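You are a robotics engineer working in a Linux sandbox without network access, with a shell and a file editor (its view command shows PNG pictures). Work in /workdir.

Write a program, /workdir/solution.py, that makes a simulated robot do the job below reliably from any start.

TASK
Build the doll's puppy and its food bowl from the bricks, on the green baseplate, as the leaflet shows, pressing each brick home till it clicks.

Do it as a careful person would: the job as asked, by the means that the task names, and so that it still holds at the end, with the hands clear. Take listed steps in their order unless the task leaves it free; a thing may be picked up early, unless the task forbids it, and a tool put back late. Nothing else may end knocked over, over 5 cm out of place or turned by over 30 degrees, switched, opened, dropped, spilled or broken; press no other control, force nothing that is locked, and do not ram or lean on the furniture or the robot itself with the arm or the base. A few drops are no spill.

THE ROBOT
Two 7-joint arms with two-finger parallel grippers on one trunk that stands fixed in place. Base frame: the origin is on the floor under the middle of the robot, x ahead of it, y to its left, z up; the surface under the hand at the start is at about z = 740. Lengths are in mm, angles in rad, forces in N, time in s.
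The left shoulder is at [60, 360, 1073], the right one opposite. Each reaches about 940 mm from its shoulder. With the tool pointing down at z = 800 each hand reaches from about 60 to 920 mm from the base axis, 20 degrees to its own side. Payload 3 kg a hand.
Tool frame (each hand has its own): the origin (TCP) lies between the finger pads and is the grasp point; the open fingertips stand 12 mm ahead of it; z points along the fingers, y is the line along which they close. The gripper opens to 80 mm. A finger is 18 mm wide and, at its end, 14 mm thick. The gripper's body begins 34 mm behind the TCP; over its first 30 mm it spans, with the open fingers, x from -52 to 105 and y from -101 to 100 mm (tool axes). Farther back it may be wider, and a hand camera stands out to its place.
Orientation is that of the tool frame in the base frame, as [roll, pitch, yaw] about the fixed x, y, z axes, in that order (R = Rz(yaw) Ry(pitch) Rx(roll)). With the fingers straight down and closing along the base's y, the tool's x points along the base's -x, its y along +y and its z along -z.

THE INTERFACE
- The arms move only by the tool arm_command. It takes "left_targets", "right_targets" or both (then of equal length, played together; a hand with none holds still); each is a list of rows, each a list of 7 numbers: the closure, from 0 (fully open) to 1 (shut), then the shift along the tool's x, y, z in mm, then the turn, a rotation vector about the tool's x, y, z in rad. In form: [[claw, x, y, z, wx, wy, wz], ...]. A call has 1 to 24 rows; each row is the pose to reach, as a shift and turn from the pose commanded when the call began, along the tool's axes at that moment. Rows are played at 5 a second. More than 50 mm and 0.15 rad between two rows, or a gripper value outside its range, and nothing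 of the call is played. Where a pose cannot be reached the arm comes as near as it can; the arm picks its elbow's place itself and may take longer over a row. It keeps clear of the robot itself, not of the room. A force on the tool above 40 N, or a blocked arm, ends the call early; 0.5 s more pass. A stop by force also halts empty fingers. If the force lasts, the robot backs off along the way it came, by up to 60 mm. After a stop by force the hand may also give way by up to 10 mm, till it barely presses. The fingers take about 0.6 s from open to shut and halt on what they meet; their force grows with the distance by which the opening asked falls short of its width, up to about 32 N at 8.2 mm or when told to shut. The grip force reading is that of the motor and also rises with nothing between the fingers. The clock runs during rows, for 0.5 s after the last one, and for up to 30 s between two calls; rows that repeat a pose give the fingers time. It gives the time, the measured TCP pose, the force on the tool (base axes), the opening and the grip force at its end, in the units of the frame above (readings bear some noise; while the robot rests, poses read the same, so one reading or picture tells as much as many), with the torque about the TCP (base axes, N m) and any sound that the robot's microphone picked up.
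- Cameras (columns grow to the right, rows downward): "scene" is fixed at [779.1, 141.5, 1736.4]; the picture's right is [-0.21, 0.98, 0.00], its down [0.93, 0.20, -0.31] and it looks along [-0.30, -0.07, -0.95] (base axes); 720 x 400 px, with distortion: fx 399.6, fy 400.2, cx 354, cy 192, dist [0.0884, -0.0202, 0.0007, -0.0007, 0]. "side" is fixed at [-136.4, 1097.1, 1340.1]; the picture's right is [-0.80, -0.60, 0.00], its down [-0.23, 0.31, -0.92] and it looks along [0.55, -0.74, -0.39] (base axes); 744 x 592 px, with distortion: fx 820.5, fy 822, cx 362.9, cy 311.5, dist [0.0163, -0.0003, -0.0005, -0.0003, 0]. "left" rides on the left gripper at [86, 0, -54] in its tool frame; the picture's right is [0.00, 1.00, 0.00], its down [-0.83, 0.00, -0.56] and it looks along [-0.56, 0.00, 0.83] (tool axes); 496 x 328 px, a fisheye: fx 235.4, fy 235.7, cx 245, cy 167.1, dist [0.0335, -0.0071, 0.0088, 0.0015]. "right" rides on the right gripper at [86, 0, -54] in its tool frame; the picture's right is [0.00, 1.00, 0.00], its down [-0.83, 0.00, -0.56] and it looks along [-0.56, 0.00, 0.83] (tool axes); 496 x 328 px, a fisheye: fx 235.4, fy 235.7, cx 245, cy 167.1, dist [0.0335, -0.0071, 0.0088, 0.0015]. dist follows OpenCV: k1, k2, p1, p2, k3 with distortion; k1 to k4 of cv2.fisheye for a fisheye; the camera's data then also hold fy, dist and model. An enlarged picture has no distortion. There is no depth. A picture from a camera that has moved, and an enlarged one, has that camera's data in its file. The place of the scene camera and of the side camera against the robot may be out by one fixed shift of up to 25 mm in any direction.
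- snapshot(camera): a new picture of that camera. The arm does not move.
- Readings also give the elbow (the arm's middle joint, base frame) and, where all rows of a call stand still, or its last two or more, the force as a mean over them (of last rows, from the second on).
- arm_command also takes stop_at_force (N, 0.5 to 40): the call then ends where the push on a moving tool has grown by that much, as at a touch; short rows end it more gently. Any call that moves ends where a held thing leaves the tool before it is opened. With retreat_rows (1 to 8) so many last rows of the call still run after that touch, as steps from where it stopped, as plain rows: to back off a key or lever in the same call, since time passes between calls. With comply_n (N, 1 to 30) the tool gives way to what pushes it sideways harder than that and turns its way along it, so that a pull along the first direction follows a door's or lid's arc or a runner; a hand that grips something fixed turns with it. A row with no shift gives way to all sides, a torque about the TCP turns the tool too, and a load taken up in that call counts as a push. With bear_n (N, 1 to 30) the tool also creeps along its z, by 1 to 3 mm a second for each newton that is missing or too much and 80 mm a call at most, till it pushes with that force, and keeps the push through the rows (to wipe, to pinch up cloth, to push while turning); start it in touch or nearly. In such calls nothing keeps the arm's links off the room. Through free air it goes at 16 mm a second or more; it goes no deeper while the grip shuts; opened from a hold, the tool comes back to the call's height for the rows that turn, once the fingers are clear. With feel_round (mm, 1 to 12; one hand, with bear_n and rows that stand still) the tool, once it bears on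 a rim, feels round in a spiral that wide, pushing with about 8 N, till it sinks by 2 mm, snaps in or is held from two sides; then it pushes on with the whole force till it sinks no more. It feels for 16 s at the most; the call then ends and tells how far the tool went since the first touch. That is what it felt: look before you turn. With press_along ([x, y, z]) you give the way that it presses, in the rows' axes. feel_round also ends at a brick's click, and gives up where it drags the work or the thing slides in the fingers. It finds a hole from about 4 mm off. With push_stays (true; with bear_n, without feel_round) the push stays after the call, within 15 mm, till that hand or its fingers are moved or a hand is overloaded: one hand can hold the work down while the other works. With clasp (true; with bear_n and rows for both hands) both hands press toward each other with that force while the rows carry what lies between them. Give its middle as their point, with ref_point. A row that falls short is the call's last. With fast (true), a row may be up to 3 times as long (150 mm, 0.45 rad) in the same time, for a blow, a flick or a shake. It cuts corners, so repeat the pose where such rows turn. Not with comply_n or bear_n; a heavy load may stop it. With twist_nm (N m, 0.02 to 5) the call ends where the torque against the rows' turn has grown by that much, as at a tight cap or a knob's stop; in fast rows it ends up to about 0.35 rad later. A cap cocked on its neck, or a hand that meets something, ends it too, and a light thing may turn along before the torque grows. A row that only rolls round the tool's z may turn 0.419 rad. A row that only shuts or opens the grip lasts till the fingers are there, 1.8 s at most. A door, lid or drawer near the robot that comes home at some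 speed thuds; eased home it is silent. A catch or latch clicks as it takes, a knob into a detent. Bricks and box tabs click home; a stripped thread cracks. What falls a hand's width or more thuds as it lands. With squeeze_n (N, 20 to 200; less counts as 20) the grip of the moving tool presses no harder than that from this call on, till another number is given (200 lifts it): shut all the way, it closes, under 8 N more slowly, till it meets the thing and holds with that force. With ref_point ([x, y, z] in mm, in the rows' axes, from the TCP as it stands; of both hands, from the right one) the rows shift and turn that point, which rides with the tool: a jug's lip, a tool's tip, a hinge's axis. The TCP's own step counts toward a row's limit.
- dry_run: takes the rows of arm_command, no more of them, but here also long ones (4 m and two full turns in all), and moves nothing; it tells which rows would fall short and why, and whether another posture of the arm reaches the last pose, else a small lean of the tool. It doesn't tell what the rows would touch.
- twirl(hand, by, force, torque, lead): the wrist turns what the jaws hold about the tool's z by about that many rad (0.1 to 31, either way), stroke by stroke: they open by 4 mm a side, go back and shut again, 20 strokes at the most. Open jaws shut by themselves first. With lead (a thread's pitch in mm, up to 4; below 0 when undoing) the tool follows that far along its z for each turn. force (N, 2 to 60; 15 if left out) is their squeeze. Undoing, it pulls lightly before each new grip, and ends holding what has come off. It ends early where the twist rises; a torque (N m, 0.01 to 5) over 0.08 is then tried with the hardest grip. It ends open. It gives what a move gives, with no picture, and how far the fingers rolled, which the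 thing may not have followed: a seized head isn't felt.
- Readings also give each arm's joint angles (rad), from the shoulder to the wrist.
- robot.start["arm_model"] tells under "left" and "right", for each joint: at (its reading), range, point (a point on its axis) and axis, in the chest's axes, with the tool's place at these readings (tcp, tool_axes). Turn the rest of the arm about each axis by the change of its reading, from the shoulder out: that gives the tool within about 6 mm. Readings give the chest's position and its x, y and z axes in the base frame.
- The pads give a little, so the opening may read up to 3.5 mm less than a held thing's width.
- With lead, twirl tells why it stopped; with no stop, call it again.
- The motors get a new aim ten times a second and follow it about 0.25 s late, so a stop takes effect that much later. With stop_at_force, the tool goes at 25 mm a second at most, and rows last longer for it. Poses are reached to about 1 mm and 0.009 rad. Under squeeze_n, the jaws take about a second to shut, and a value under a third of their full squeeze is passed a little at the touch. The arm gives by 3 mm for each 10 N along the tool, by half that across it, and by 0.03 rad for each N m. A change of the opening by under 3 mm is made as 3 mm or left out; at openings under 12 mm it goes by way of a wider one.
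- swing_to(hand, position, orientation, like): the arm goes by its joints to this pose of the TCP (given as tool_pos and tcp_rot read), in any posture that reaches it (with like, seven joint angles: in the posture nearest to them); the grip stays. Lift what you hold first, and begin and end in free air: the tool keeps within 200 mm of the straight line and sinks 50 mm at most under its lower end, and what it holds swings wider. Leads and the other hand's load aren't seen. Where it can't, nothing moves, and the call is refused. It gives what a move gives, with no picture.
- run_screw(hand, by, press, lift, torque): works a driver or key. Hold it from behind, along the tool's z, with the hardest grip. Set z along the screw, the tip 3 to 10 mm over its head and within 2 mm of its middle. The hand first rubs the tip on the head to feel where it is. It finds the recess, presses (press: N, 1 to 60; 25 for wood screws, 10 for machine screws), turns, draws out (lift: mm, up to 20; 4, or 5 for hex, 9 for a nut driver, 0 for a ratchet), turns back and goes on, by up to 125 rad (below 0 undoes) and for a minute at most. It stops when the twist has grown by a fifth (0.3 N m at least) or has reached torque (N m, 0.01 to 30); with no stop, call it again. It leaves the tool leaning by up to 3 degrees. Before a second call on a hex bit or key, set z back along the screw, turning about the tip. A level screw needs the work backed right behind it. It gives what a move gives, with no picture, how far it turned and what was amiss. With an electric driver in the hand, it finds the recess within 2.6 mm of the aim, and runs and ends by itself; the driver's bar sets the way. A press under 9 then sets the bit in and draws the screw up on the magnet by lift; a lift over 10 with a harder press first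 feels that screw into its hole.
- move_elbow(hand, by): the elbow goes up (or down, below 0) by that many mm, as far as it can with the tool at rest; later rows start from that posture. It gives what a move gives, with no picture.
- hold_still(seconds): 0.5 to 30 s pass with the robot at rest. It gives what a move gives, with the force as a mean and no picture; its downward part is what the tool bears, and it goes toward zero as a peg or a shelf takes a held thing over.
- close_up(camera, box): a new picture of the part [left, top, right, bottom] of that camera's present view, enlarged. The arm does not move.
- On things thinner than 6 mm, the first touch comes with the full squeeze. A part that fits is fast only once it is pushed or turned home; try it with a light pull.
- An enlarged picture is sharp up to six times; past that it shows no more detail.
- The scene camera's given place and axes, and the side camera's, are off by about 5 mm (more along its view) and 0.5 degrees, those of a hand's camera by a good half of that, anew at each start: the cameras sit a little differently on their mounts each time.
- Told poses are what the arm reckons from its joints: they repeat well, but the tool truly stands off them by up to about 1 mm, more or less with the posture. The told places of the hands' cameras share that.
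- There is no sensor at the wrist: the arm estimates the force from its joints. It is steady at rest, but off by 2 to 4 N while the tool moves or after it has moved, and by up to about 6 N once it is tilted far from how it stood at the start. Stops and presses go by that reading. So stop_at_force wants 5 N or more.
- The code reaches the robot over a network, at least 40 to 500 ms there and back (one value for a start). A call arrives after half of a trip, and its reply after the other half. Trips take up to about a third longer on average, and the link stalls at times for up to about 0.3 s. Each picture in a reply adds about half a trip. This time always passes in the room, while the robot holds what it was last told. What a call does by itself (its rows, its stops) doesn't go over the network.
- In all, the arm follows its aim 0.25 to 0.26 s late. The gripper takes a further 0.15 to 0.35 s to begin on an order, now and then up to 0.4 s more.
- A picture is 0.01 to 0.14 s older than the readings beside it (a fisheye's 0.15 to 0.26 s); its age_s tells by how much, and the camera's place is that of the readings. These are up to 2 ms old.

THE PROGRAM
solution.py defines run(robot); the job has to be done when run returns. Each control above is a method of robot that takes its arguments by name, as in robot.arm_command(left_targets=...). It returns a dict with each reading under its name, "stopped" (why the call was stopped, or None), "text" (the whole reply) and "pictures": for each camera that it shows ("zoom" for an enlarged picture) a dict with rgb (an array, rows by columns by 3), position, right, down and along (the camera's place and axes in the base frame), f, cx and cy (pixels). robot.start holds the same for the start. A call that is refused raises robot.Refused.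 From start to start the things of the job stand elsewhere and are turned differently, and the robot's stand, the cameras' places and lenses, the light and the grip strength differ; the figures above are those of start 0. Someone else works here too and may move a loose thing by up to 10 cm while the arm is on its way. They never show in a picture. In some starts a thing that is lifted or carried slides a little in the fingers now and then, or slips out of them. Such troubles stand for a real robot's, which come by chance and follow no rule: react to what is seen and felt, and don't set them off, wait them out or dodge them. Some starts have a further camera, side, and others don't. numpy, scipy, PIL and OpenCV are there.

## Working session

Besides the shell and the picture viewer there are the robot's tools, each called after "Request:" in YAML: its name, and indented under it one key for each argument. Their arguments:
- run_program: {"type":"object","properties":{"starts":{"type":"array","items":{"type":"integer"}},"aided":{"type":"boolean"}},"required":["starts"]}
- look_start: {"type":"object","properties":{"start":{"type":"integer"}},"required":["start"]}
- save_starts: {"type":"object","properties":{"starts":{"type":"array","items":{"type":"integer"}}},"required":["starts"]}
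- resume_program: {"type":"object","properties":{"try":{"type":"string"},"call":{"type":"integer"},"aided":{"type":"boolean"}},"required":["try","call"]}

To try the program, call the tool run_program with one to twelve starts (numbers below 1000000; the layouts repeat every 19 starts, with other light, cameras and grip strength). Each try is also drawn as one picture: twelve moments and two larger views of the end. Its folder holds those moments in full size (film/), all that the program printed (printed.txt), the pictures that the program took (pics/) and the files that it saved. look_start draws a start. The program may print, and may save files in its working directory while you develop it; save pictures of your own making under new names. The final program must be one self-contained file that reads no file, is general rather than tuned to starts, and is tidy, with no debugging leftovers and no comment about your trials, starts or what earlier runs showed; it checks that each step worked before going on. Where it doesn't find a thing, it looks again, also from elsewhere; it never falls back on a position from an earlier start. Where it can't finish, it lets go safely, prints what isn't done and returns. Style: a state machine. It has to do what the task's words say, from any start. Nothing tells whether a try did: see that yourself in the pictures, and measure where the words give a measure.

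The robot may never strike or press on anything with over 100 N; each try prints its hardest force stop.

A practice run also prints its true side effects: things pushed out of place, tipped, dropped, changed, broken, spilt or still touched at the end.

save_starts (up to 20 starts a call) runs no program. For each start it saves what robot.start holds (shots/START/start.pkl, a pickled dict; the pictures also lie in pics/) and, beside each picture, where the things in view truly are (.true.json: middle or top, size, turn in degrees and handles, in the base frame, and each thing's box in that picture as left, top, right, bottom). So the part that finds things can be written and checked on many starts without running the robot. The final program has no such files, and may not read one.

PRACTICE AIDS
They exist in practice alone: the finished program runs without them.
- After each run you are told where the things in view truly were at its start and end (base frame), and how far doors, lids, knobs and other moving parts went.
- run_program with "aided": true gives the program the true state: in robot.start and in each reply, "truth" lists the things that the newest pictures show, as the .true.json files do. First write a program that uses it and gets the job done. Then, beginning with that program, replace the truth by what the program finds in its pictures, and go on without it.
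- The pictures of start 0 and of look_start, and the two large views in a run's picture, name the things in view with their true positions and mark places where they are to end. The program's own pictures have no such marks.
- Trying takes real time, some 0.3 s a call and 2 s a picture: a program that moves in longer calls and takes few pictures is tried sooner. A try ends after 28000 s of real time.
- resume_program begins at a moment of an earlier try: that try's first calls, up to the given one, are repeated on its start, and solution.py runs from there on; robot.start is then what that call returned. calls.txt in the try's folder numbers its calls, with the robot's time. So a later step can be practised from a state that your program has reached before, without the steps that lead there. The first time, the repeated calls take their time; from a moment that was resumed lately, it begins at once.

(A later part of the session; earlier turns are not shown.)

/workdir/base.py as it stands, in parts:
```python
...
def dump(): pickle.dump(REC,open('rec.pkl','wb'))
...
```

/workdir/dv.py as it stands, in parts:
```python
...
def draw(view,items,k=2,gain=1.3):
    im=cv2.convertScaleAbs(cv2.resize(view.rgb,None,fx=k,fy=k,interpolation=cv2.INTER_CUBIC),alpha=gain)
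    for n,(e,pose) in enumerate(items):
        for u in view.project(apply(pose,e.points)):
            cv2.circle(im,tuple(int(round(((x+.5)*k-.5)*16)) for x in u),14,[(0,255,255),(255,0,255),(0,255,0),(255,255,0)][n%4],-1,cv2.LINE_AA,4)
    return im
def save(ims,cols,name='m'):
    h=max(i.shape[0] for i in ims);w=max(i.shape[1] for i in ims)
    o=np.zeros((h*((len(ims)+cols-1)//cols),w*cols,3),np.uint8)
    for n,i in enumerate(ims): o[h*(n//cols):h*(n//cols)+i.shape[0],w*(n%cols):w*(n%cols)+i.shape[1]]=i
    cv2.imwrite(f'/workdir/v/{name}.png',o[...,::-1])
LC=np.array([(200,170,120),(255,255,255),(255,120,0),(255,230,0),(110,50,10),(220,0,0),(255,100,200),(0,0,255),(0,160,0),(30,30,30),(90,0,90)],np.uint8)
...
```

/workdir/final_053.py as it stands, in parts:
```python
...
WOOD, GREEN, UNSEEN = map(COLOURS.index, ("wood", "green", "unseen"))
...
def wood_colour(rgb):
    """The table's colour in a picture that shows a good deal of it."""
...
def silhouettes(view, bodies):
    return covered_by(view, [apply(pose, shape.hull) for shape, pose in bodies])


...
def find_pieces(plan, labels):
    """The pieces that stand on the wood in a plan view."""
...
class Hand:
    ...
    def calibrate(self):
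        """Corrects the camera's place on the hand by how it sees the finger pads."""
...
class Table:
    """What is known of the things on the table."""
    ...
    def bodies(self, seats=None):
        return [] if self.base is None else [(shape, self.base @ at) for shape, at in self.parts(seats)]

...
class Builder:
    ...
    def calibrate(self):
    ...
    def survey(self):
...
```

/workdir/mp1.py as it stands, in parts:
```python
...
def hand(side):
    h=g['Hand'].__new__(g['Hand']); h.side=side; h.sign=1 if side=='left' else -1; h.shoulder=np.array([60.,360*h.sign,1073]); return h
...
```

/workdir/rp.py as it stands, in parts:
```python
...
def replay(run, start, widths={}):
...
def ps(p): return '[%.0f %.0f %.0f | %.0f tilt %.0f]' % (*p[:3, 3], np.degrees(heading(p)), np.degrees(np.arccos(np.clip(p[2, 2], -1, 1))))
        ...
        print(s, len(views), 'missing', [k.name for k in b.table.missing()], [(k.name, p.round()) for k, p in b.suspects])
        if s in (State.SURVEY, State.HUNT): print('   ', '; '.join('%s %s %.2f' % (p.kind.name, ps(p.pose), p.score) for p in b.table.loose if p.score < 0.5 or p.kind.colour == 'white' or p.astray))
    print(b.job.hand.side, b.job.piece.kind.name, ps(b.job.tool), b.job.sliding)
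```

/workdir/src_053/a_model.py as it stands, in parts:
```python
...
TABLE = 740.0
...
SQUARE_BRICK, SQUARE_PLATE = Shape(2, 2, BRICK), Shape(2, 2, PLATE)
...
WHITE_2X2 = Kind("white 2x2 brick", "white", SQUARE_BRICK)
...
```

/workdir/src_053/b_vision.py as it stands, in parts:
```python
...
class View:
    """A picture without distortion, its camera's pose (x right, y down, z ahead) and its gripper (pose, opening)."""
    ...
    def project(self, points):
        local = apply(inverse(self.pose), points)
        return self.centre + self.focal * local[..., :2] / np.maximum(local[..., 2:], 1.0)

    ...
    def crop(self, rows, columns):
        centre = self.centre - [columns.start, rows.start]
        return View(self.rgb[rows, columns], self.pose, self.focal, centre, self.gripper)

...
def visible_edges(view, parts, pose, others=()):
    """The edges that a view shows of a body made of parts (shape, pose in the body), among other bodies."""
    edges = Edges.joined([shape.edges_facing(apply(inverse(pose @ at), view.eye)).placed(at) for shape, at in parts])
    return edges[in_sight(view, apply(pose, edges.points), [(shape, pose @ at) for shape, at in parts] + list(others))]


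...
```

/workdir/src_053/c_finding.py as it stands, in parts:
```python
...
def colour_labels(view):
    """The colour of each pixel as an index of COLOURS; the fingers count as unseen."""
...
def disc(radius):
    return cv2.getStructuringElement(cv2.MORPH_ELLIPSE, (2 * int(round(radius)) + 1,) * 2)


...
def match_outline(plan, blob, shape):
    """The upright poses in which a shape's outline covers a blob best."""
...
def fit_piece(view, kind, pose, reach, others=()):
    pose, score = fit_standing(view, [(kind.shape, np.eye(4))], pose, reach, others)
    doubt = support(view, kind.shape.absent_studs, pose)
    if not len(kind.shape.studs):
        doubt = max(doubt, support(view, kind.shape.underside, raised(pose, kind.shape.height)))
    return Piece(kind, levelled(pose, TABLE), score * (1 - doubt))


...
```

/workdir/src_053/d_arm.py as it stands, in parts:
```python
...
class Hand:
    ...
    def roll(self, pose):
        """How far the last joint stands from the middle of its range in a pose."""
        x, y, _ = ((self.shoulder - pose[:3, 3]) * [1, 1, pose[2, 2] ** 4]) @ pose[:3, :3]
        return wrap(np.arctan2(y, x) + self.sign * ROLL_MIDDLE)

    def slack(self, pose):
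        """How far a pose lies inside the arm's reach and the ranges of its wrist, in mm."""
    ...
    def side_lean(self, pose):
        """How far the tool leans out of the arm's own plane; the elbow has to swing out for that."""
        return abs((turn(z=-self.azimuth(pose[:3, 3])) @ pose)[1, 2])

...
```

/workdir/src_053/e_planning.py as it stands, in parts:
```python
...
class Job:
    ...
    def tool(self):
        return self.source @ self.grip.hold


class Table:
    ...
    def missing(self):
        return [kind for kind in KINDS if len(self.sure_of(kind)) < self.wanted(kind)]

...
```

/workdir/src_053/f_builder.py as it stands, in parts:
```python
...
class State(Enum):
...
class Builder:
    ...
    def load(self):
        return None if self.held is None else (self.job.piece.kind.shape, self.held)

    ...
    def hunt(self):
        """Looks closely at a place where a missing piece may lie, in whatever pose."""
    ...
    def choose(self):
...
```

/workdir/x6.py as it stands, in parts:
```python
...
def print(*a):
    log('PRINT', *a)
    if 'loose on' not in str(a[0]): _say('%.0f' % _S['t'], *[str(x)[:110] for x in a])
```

View /workdir/v/m.png

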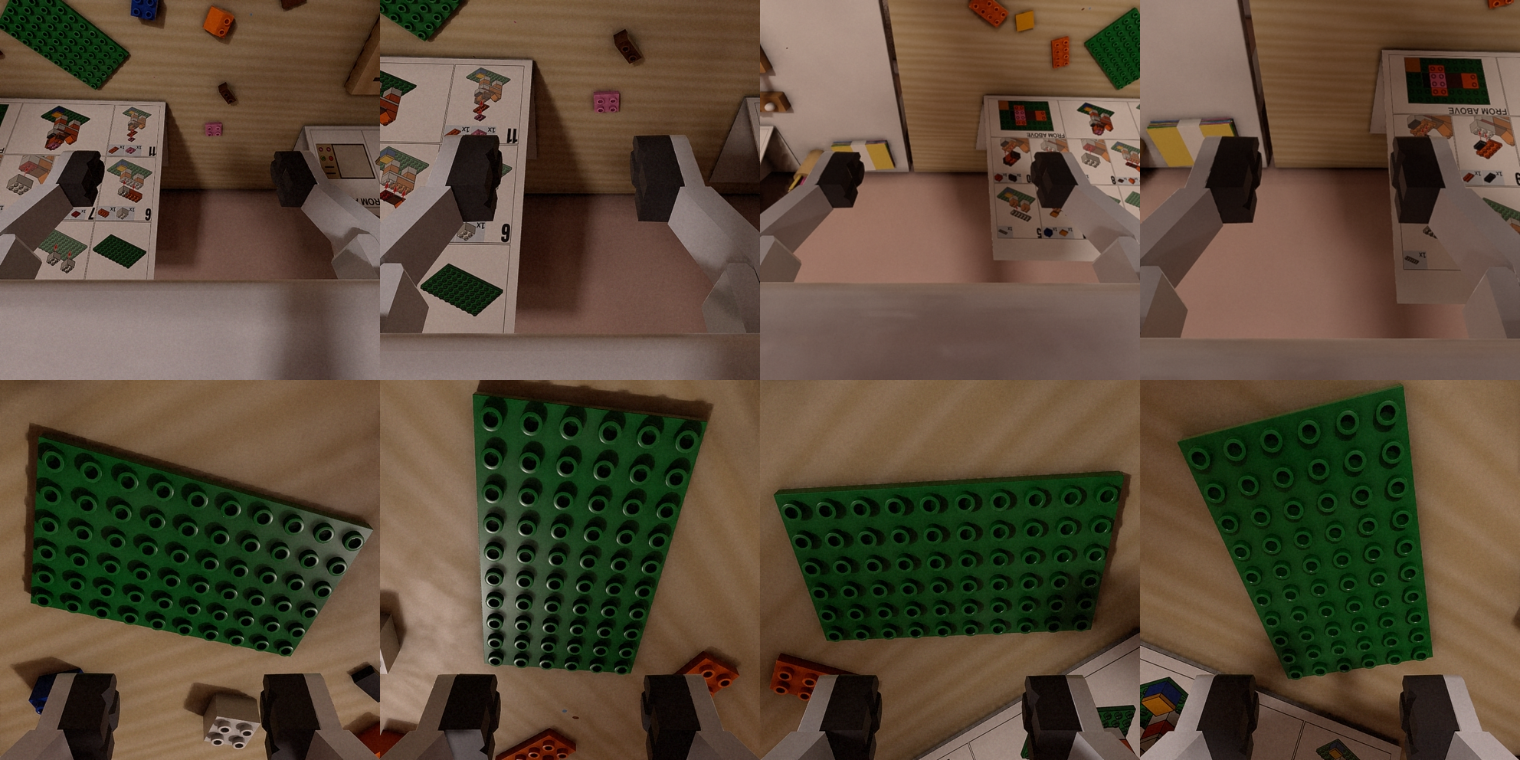

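```bash
cd /workdir && cat > solution.py <<'E'
def run(robot):
    s = robot.start
    print(s['text'][:900])
E
```

```text
(no output)
```

Request:
resume_program:
  try: "053_start89"
  call: 7
  aided: true

```text
start 89: the program ran to its end; ended at 6 s after 0 calls; force stops 0; side effects: none; picture: runs/056_start89/film.png
truly, at the start (base frame, mm): green base plate middle [635.0, 82.0, 745.0], turned 46.0 degrees; white two-by-two brick middle [429.0, -304.0, 752.0], turned 40.0 degrees; white two-by-two brick middle [390.0, 277.0, 752.0], turned -30.0 degrees; orange two-by-two brick middle [420.0, 90.0, 752.0], turned -98.0 degrees; orange two-by-two brick middle [434.0, -200.0, 752.0], turned 112.0 degrees; blue two-by-two brick middle [582.0, 208.0, 752.0], turned -13.0 degrees; yellow two-by-two building tile middle [569.0, -135.0, 743.0], turned -75.0 degrees; white two-by-six building plate middle [403.0, 458.0, 745.0], turned 126.0 degrees; orange two-by-four brick middle [545.0, -205.0, 752.0], turned 55.0 degrees; white two-by-two brick middle [505.0, 119.0, 752.0], turned -44.0 degrees; brown two-by-two building tile middle [568.0, 404.0, 743.0], turned -157.0 degrees; orange two-by-two sloped brick middle [605.0, 306.0, 752.0], turned -110.0 degrees; red two-by-two building plate middle [473.0, -108.0, 745.0], turned -123.0 degrees; white two-by-three brick middle [458.0, 256.0, 752.0], turned 45.0 degrees; orange two-by-four building plate middle [634.0, -50.0, 745.0], turned 18.0 degrees; black one-by-two building tile middle [487.0, 18.0, 743.0], turned 18.0 degrees
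truly, at the end (base frame, mm): green base plate middle [635.0, 82.0, 745.0], turned 46.0 degrees; white two-by-two brick middle [429.0, -304.0, 752.0], turned 40.0 degrees; white two-by-two brick middle [390.0, 277.0, 752.0], turned -30.0 degrees; orange two-by-two brick middle [420.0, 90.0, 752.0], turned -98.0 degrees; orange two-by-two brick middle [434.0, -200.0, 752.0], turned 112.0 degrees; blue two-by-two brick middle [582.0, 208.0, 752.0], turned -13.0 degrees; yellow two-by-two building tile middle [569.0, -135.0, 743.0], turned -75.0 degrees; white two-by-six building plate middle [403.0, 458.0, 745.0], turned 126.0 degrees; orange two-by-four brick middle [545.0, -205.0, 752.0], turned 55.0 degrees; white two-by-two brick middle [505.0, 119.0, 752.0], turned -44.0 degrees; brown two-by-two building tile middle [568.0, 404.0, 743.0], turned -157.0 degrees; orange two-by-two sloped brick middle [605.0, 306.0, 752.0], turned -110.0 degrees; red two-by-two building plate middle [473.0, -108.0, 745.0], turned -123.0 degrees; white two-by-three brick middle [458.0, 256.0, 752.0], turned 45.0 degrees; orange two-by-four building plate middle [634.0, -50.0, 745.0], turned 18.0 degrees; black one-by-two building tile middle [487.0, 18.0, 743.0], turned 18.0 degrees
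t: 6.2
left_tool_pos: [595.6, 265.1, 993.9]
left_tcp_rot: [-3.142, 0.0, 3.141]
left_wrist_force: [-0.1, 0.0, -0.1]
left_mean force: [-0.03, 0.02, 0.03]
left_torque: [0.0, -0.01, 0.0]
left_width: 39.9
left_grasp_force: 0.0
left_joint angles: [0.091, 0.079, 0.084, 2.182, -0.009, 0.881, 0.18]
left_elbow: [166.1, 343.0, 1382.0]
right_tool_pos: [531.0, -274.5, 1084.5]
right_tcp_rot: [3.141, 0.0, 3.142]
right_wrist_force: [0.0, -0.1, 0.0]
right_mean force: [0.0, -0.07, -0.01]
right_torque: [-0.03, -0.01, 0.0]
right_width: 39.9
right_grasp_force: 0.1
right_joint angles: [0.096, -0.216, 0.079, 2.278, 0.019, 1.082, 0.164]
right_elbow: [71.9, -352.0, 1399.2]
right joints allow a turn about the tool's z of: [1.92, -3.84]
chest position: [-0.2, 0.2, 1073.0]
chest axes: [[1.0, 0.0, 0.0], [0.0, 1.0, 0.0], [0.0, 0.0, 1.0]]
```

```bash
cd /workdir && cp final_053.py solution.py; cat > t3.py <<'E'
from rp import *
import dv
b, views = replay('053_start89', 89)
b.calibrate()
S = []
ts = Table.take_stock
def take(t, scans): S.append(scans); ts(t, scans)
Table.take_stock = take
for k in range(2):
    b.survey()
    for plan, labels in S[-1]:
        lab = np.where(silhouettes(plan, b.table.bodies()), UNSEEN, labels)
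        print(k, wood_colour(plan.rgb), '; '.join('%s %s %.2f' % (p.kind.name[:9], ps(p.pose), p.score) for p in find_pieces(plan, lab) if p.kind.colour == 'white'))
pickle.dump([[(p.rgb, p.pose, p.focal, p.centre, p.gripper, l) for p, l in s] for s in S], open('/tmp/s89.pkl', 'wb'))
ims = []
for plan, labels in S[0][::2]: ims += [cv2.resize(plan.rgb, None, fx=.48, fy=.48, interpolation=cv2.INTER_AREA), cv2.resize(LC[labels], None, fx=.48, fy=.48, interpolation=cv2.INTER_AREA)]
save(ims, 2)
E
python3 t3.py
```

```text
0 [122.  94.  66.] white 2x6 [401 457 740 | 126 tilt 0] 0.72; white 2x2 [389 277 740 | 60 tilt 0] 0.72; white 2x3 [457 256 740 | 45 tilt 0] 0.73; white 2x2 [504 119 740 | 46 tilt 0] 0.66
0 [103.  76.  52.] 
0 [119.  87.  58.] white 2x2 [429 -304 740 | 40 tilt 0] 0.70
0 [124.  93.  62.] 
1 [118.  89.  62.] white 2x6 [401 457 740 | 126 tilt 0] 0.64; white 2x2 [389 276 740 | 60 tilt 0] 0.70; white 2x3 [457 255 740 | 45 tilt 0] 0.71; white 2x2 [504 119 740 | 46 tilt 0] 0.72
1 [106.  79.  54.] 
1 [135. 103.  70.] 
1 [121.  90.  61.] 
```

View /workdir/v/m.png

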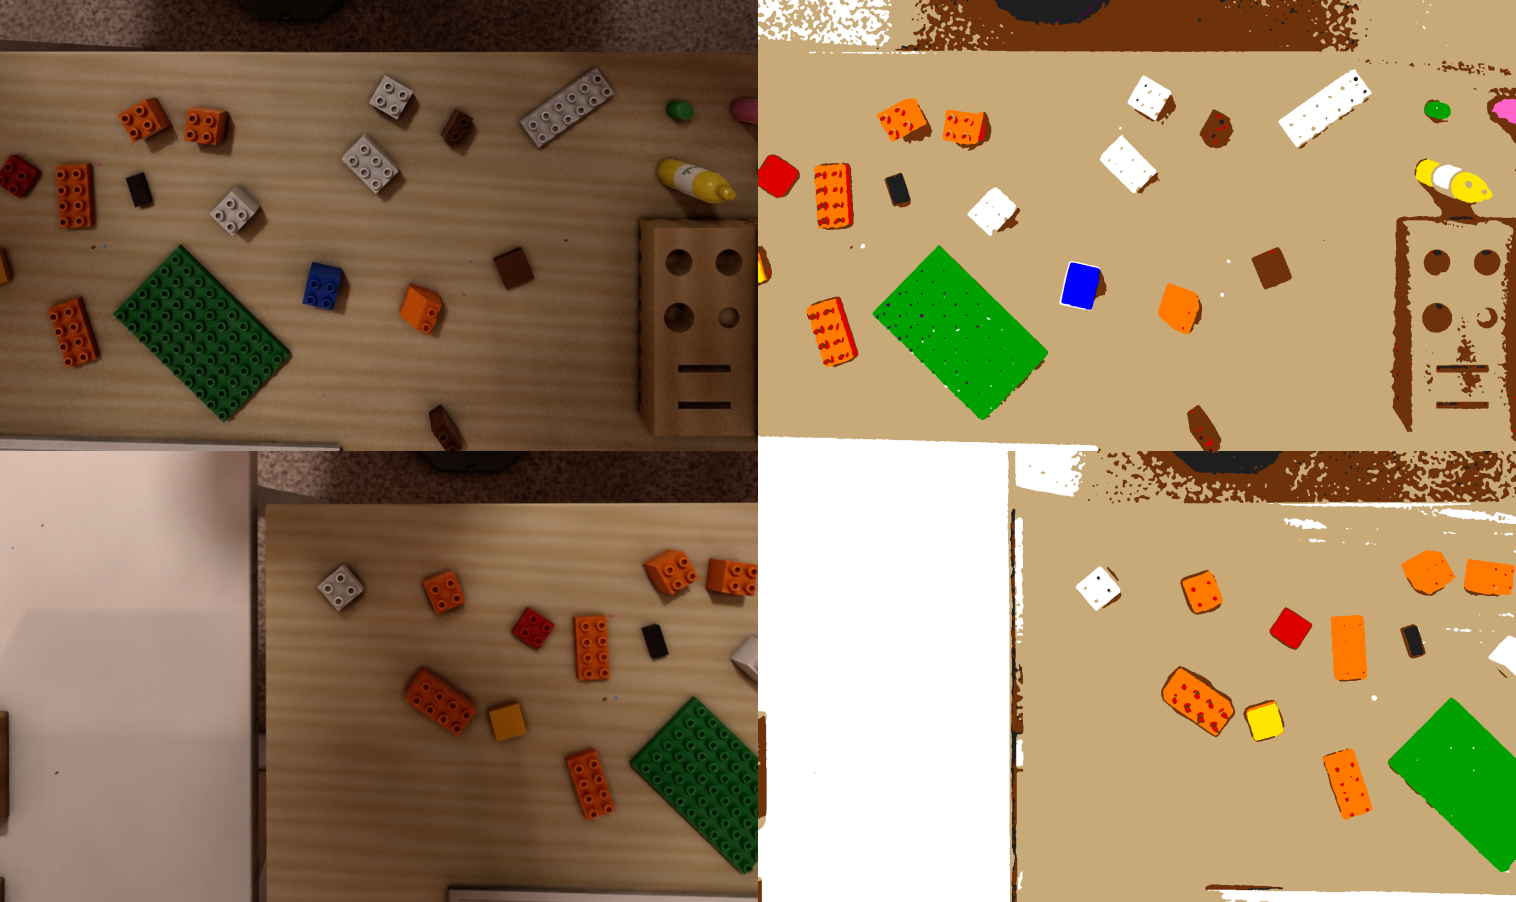

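```bash
cd /workdir && cat > t4.py <<'E'
from dv import *
S = [[(View(*p[:5]), p[5]) for p in s] for s in pickle.load(open('/tmp/s89.pkl', 'rb'))]
ims = []
for k in range(2):
    plan, labels = S[k][2]
    c, r = np.int32(plan.project(np.array([429., -304, 750]))); w = (slice(r - 90, r + 90), slice(c - 90, c + 90))
    view = plan.crop(*w); lab = labels[w]
    ims += [cv2.resize(cv2.convertScaleAbs(view.rgb, alpha=1.6), None, fx=2, fy=2), cv2.resize(LC[lab], None, fx=2, fy=2)]
    print(view.rgb[85:95, 85:95].mean((0, 1)), view.rgb[5:25, 5:25].mean((0, 1)))
    blob = np.uint8(lab == 1); print(blob.sum())
    scale = plan.scale([0, 0, TABLE])
    for pose in match_outline(view, blob, SQUARE_BRICK):
        p = fit_piece(view, WHITE_2X2, pose, 3.0); inside = silhouettes(view, [p.body])
        rim = cv2.dilate(inside, disc(5 * scale)) > cv2.dilate(inside, disc(1.5 * scale))
        print(p.score, p.pose[:2, 3], np.bincount(lab[rim], minlength=11) / rim.sum())
save(ims, 4)
E
python3 t4.py
```

```text
[111.25  88.09  76.66] [104.45  70.51  42.58]
4579
0.7505323695339995 [ 429.21 -303.57] [0.85 0.   0.   0.   0.15 0.   0.   0.   0.   0.   0.  ]
[93.88 71.49 59.87] [101.32  68.42  42.27]
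2655
```

View /workdir/v/m.png

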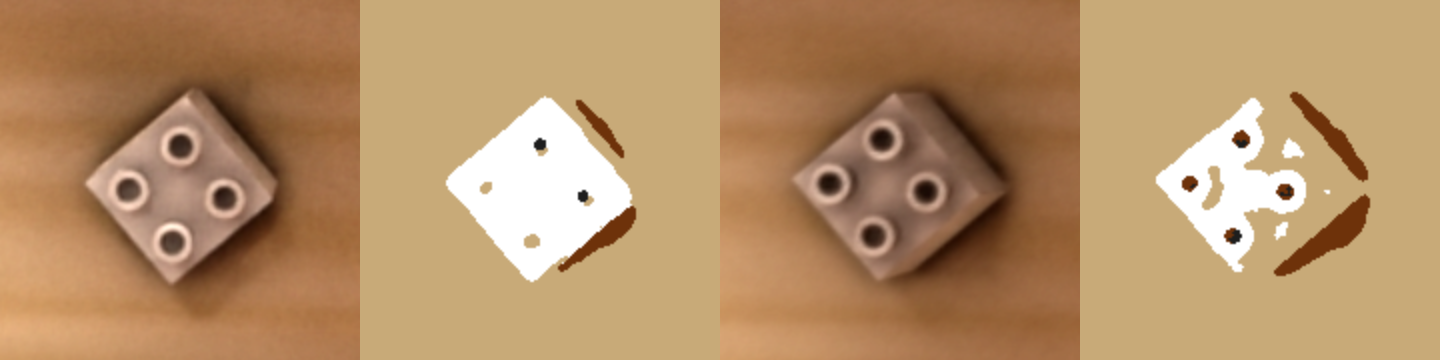

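```bash
cd /workdir && cat > t5.py <<'E'
from rp import *
b, views = replay('053_start89', 89)
b.calibrate(); b.survey()
print('; '.join('%s %s %.2f' % (p.kind.name, ps(p.pose)[:9], p.score) for p in sorted(b.table.loose, key=lambda p: p.score)[:6]))
b.state = b.survey(); print(b.state, [k.name for k in b.table.missing()], [(k.name, p.round()) for k, p in b.suspects])
b.state = b.hunt(); print(b.state, [(p.kind.name, ps(p.pose), p.score) for p in b.table.loose if p.astray])
if b.state is State.CHOOSE:
    b.choose(); j = b.job; print(j.hand.side, j.piece.kind.name, ps(j.tool), j.tool[:3, :3], j.sliding, j.hand.slack(j.tool), j.hand.side_lean(j.tool), j.hand.roll(j.tool))
pickle.dump([(v.rgb, v.pose, v.focal, v.centre, v.gripper) for v in views[-4:]], open('/tmp/h89.pkl', 'wb'))
ims = []
for v in views[-4:]:
    ims.append(draw(v, [(visible_edges(v, [(p.kind.shape, np.eye(4))], p.pose, []), p.pose) for p in b.table.loose if p.astray], k=0.76))
for v in views[-4:]: ims.append(cv2.resize(LC[colour_labels(v)], None, fx=.76, fy=.76))
save(ims, 4)
E
time python3 t5.py
```

```text
brown 1x2 brick [420 343  0.54; black 1x2 tile [486 17 7 0.56; orange 2x2 brick [419 89 7 0.58; orange 2x4 brick [545 -204 0.59; orange 2x2 brick [414 30 7 0.62; yellow 2x2 tile [569 -133 0.63
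State.HUNT ['white 2x2 brick'] [('white 2x2 brick', array([634.,  82., 740.])), ('white 2x2 brick', array([746.,  20., 750.])), ('white 2x2 brick', array([577., 192., 750.])), ('white 2x2 brick', array([771.,  68., 750.])), ('white 2x2 brick', array([326., -93., 750.]))]
State.CHOOSE [('white 2x2 brick', '[726 19 761 | 5 tilt 37]', np.float64(0.5693986920461621))]
left white 2x2 brick [726 17 786 | 5 tilt 176] [[-1.   -0.09 -0.01]
 [-0.09  0.99  0.07]
 [ 0.    0.07 -1.  ]] False 45.1423953298073 0.05987718709647274 1.3703571452151326
real	0m44.038s
user	0m44.637s
sys	0m0.403s
```

View /workdir/v/m.png

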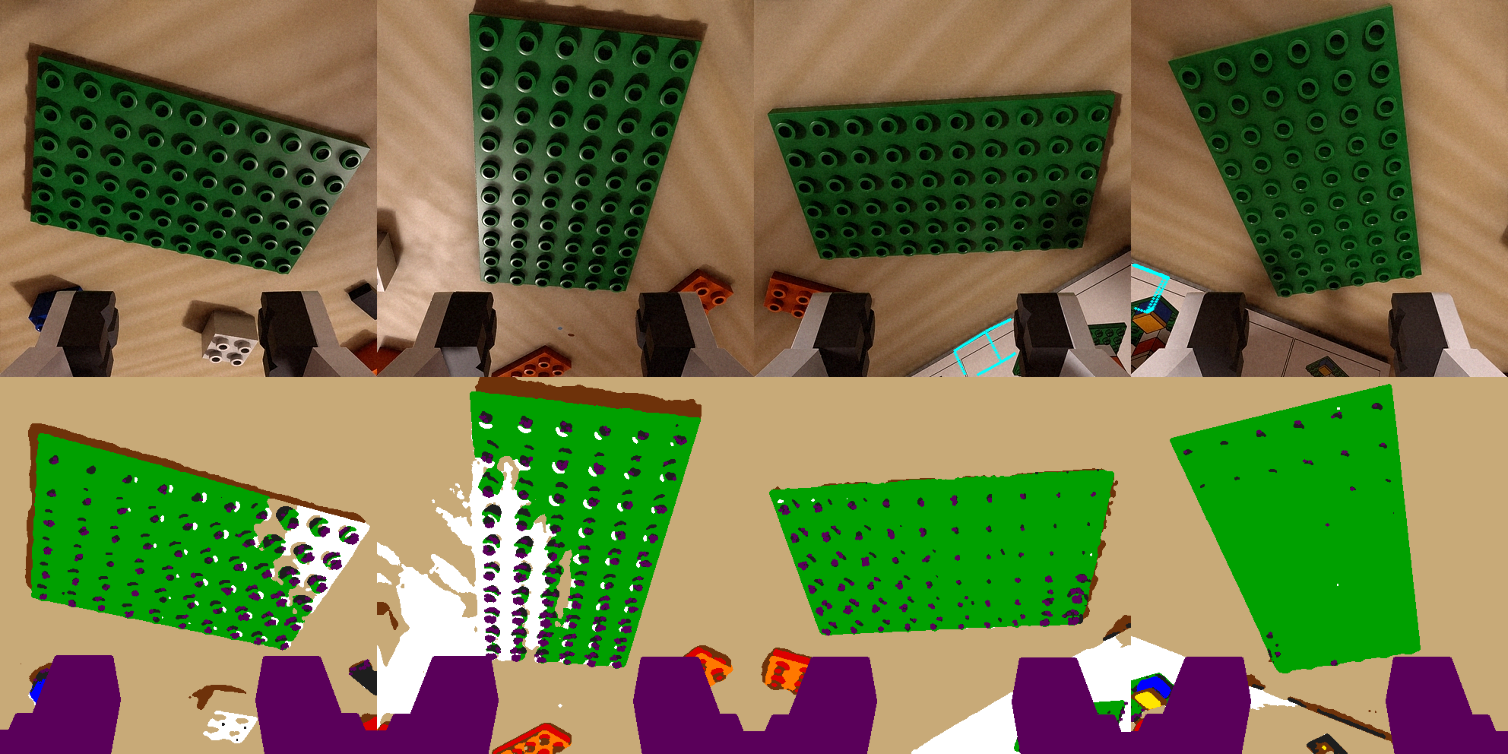

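```bash
cd /workdir
cat > solution.py <<'E'
def run(robot):
    s = robot.start
    print([l for l in s['text'].splitlines() if l.startswith('right') and 'force' not in l or 'short' in l or 'stop' in l])
E
```

```text
(no output)
```

Request:
resume_program:
  try: "053_start89"
  call: 85
  aided: true

```text
start 89: the program ran to its end; ended at 160 s after 0 calls; force stops 0; side effects: none; picture: runs/057_start89/film.png
truly, at the start (base frame, mm): green base plate middle [635.0, 82.0, 745.0], turned 46.0 degrees; white two-by-two brick middle [429.0, -304.0, 752.0], turned 40.0 degrees; white two-by-two brick middle [390.0, 277.0, 752.0], turned -30.0 degrees; orange two-by-two brick middle [420.0, 90.0, 752.0], turned -98.0 degrees; orange two-by-two brick middle [434.0, -200.0, 752.0], turned 112.0 degrees; blue two-by-two brick middle [582.0, 208.0, 752.0], turned -13.0 degrees; yellow two-by-two building tile middle [569.0, -135.0, 743.0], turned -75.0 degrees; white two-by-six building plate middle [403.0, 458.0, 745.0], turned 126.0 degrees; orange two-by-four brick middle [545.0, -205.0, 752.0], turned 55.0 degrees; white two-by-two brick middle [505.0, 119.0, 752.0], turned -44.0 degrees; brown two-by-two building tile middle [568.0, 404.0, 743.0], turned -157.0 degrees; orange two-by-two sloped brick middle [605.0, 306.0, 752.0], turned -110.0 degrees; red two-by-two building plate middle [473.0, -108.0, 745.0], turned -123.0 degrees; white two-by-three brick middle [458.0, 256.0, 752.0], turned 45.0 degrees; orange two-by-four building plate middle [634.0, -50.0, 745.0], turned 18.0 degrees; black one-by-two building tile middle [487.0, 18.0, 743.0], turned 18.0 degrees
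truly, at the end (base frame, mm): green base plate middle [635.0, 82.0, 745.0], turned 46.0 degrees; white two-by-two brick middle [429.0, -304.0, 752.0], turned 40.0 degrees; white two-by-two brick middle [390.0, 277.0, 752.0], turned -30.0 degrees; orange two-by-two brick middle [420.0, 90.0, 752.0], turned -98.0 degrees; orange two-by-two brick middle [434.0, -200.0, 752.0], turned 112.0 degrees; blue two-by-two brick middle [582.0, 208.0, 752.0], turned -13.0 degrees; yellow two-by-two building tile middle [569.0, -135.0, 743.0], turned -75.0 degrees; white two-by-six building plate middle [403.0, 458.0, 745.0], turned 126.0 degrees; orange two-by-four brick middle [545.0, -205.0, 752.0], turned 55.0 degrees; white two-by-two brick middle [505.0, 119.0, 752.0], turned -44.0 degrees; brown two-by-two building tile middle [568.0, 404.0, 743.0], turned -157.0 degrees; orange two-by-two sloped brick middle [605.0, 306.0, 752.0], turned -110.0 degrees; red two-by-two building plate middle [473.0, -108.0, 745.0], turned -123.0 degrees; white two-by-three brick middle [458.0, 256.0, 752.0], turned 45.0 degrees; orange two-by-four building plate middle [634.0, -50.0, 745.0], turned 18.0 degrees; black one-by-two building tile middle [487.0, 18.0, 743.0], turned 18.0 degrees
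['right_tool_pos: [717.6, 14.8, 788.0]', 'right_tcp_rot: [-2.682, -0.613, 0.1]', 'right_torque: [-0.03, 0.12, 0.29]', 'right_width: 0.0', 'right_joint angles: [0.394, 1.122, -0.106, 1.182, -1.874, -0.398, -0.965]', 'right_elbow: [358.9, -244.9, 1136.0]', "right joints allow a turn about the tool's z of: [3.142, -3.316]"]
```

Request:
resume_program:
  try: "053_start89"
  call: 89
  aided: true

```text
start 89: the program ran to its end; ended at 166 s after 0 calls; force stops 0; side effects: none; picture: runs/058_start89/film.png
truly, at the start (base frame, mm): green base plate middle [635.0, 82.0, 745.0], turned 46.0 degrees; white two-by-two brick middle [429.0, -304.0, 752.0], turned 40.0 degrees; white two-by-two brick middle [390.0, 277.0, 752.0], turned -30.0 degrees; orange two-by-two brick middle [420.0, 90.0, 752.0], turned -98.0 degrees; orange two-by-two brick middle [434.0, -200.0, 752.0], turned 112.0 degrees; blue two-by-two brick middle [582.0, 208.0, 752.0], turned -13.0 degrees; yellow two-by-two building tile middle [569.0, -135.0, 743.0], turned -75.0 degrees; white two-by-six building plate middle [403.0, 458.0, 745.0], turned 126.0 degrees; orange two-by-four brick middle [545.0, -205.0, 752.0], turned 55.0 degrees; white two-by-two brick middle [505.0, 119.0, 752.0], turned -44.0 degrees; brown two-by-two building tile middle [568.0, 404.0, 743.0], turned -157.0 degrees; orange two-by-two sloped brick middle [605.0, 306.0, 752.0], turned -110.0 degrees; red two-by-two building plate middle [473.0, -108.0, 745.0], turned -123.0 degrees; white two-by-three brick middle [458.0, 256.0, 752.0], turned 45.0 degrees; orange two-by-four building plate middle [634.0, -50.0, 745.0], turned 18.0 degrees; black one-by-two building tile middle [487.0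, 18.0, 743.0], turned 18.0 degrees
truly, at the end (base frame, mm): green base plate middle [635.0, 82.0, 745.0], turned 46.0 degrees; white two-by-two brick middle [429.0, -304.0, 752.0], turned 40.0 degrees; white two-by-two brick middle [390.0, 277.0, 752.0], turned -30.0 degrees; orange two-by-two brick middle [420.0, 90.0, 752.0], turned -98.0 degrees; orange two-by-two brick middle [434.0, -200.0, 752.0], turned 112.0 degrees; blue two-by-two brick middle [582.0, 208.0, 752.0], turned -13.0 degrees; yellow two-by-two building tile middle [569.0, -135.0, 743.0], turned -75.0 degrees; white two-by-six building plate middle [403.0, 458.0, 745.0], turned 126.0 degrees; orange two-by-four brick middle [545.0, -205.0, 752.0], turned 55.0 degrees; white two-by-two brick middle [505.0, 119.0, 752.0], turned -44.0 degrees; brown two-by-two building tile middle [568.0, 404.0, 743.0], turned -157.0 degrees; orange two-by-two sloped brick middle [605.0, 306.0, 752.0], turned -110.0 degrees; red two-by-two building plate middle [473.0, -108.0, 745.0], turned -123.0 degrees; white two-by-three brick middle [458.0, 256.0, 752.0], turned 45.0 degrees; orange two-by-four building plate middle [634.0, -50.0, 745.0], turned 18.0 degrees; black one-by-two building tile middle [487.0, 18.0, 743.0], turned 18.0 degrees
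['right_tool_pos: [697.9, -19.8, 863.4]', 'right_tcp_rot: [-2.796, -0.503, -0.503]', 'right_torque: [-0.22, 0.08, -0.03]', 'right_width: 0.0', 'right_joint angles: [0.831, 1.044, -0.524, 1.056, -2.855, -0.572, 0.888]', 'right_elbow: [299.1, -160.0, 1170.1]', 'right hand out of reach, approached as far as the arm can: row 8 (row 8: joint 5, 6 at its end (1 is at the shoulder); short by 10.0 mm and 0.14 rad)', "right joints allow a turn about the tool's z of: [1.222, -4.538]"]
```

```bash
cd /workdir && cp final_053.py solution.py; python3 - <<'E'
import glob, re, numpy as np, pickle
s = pickle.load(open('shots/89/start.pkl', 'rb'))
print([ (np.round(j['range'], 2).tolist()) for j in s['arm_model']['right']['joints']] if 'joints' in s['arm_model']['right'] else s['arm_model']['right'])
for f in sorted(glob.glob('runs/0[2-5]*/log.txt')):
    J = []; short = 0
    for l in open(f):
        m = re.search(r' j ((?:-?[\d.]+ ?){7})', l)
        if m: J.append([float(x) for x in m.group(1).split()[:7]])
        short += 'fell short' in l
    if not J: continue
    J = np.array(J); w = np.abs(J[:, 4]).argmax()
    if np.abs(J[:, 4]).max() > 1.0 or J[:, 5].min() < 0.05 or short: print(f[5:-8], 'j5', J[w, 4], 'j6 then', J[w, 5], 'min j6', J[:, 5].min(), 'j5 then', J[J[:, 5].argmin(), 4], 'short', short)
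E
```

```text
{'at': [0.09617, -0.21677, 0.07941, 2.27678, 0.01937, 1.08123, 0.16441], 'range': [[-2.86234, 2.86234], [-1.72788, 1.72788], [-2.86234, 2.86234], [0.10472, 3.03687], [-2.86234, 2.86234], [-0.57596, 3.12414], [-3.64774, 2.07694]], 'point': [[60.0, -360.0, 0.0], [60.0, -360.0, 0.0], [-7.6, -366.5, 308.6], [71.7, -352.3, 326.3], [444.0, -288.9, 218.4], [444.0, -288.9, 218.4], [530.7, -274.5, 111.4]], 'axis': [[0.0, 0.0, 1.0], [-0.096, 0.9954, 0.0], [-0.214, -0.0206, 0.9766], [-0.1727, 0.9848, -0.0171], [0.8705, 0.1445, -0.4705], [-0.1638, 0.9865, 0.0], [-0.0003, -0.0001, -1.0]], 'slides': [False, False, False, False, False, False, False], 'tcp': [530.7, -274.5, 11.4], 'tool_axes': [[-1.0, -0.0001, 0.0003], [-0.0001, 1.0, -0.0001], [-0.0003, -0.0001, -1.0]]}Traceback (most recent call last):
  File "<stdin>", line 11, in <module>
IndexError: index 4 is out of bounds for axis 1 with size 3
```

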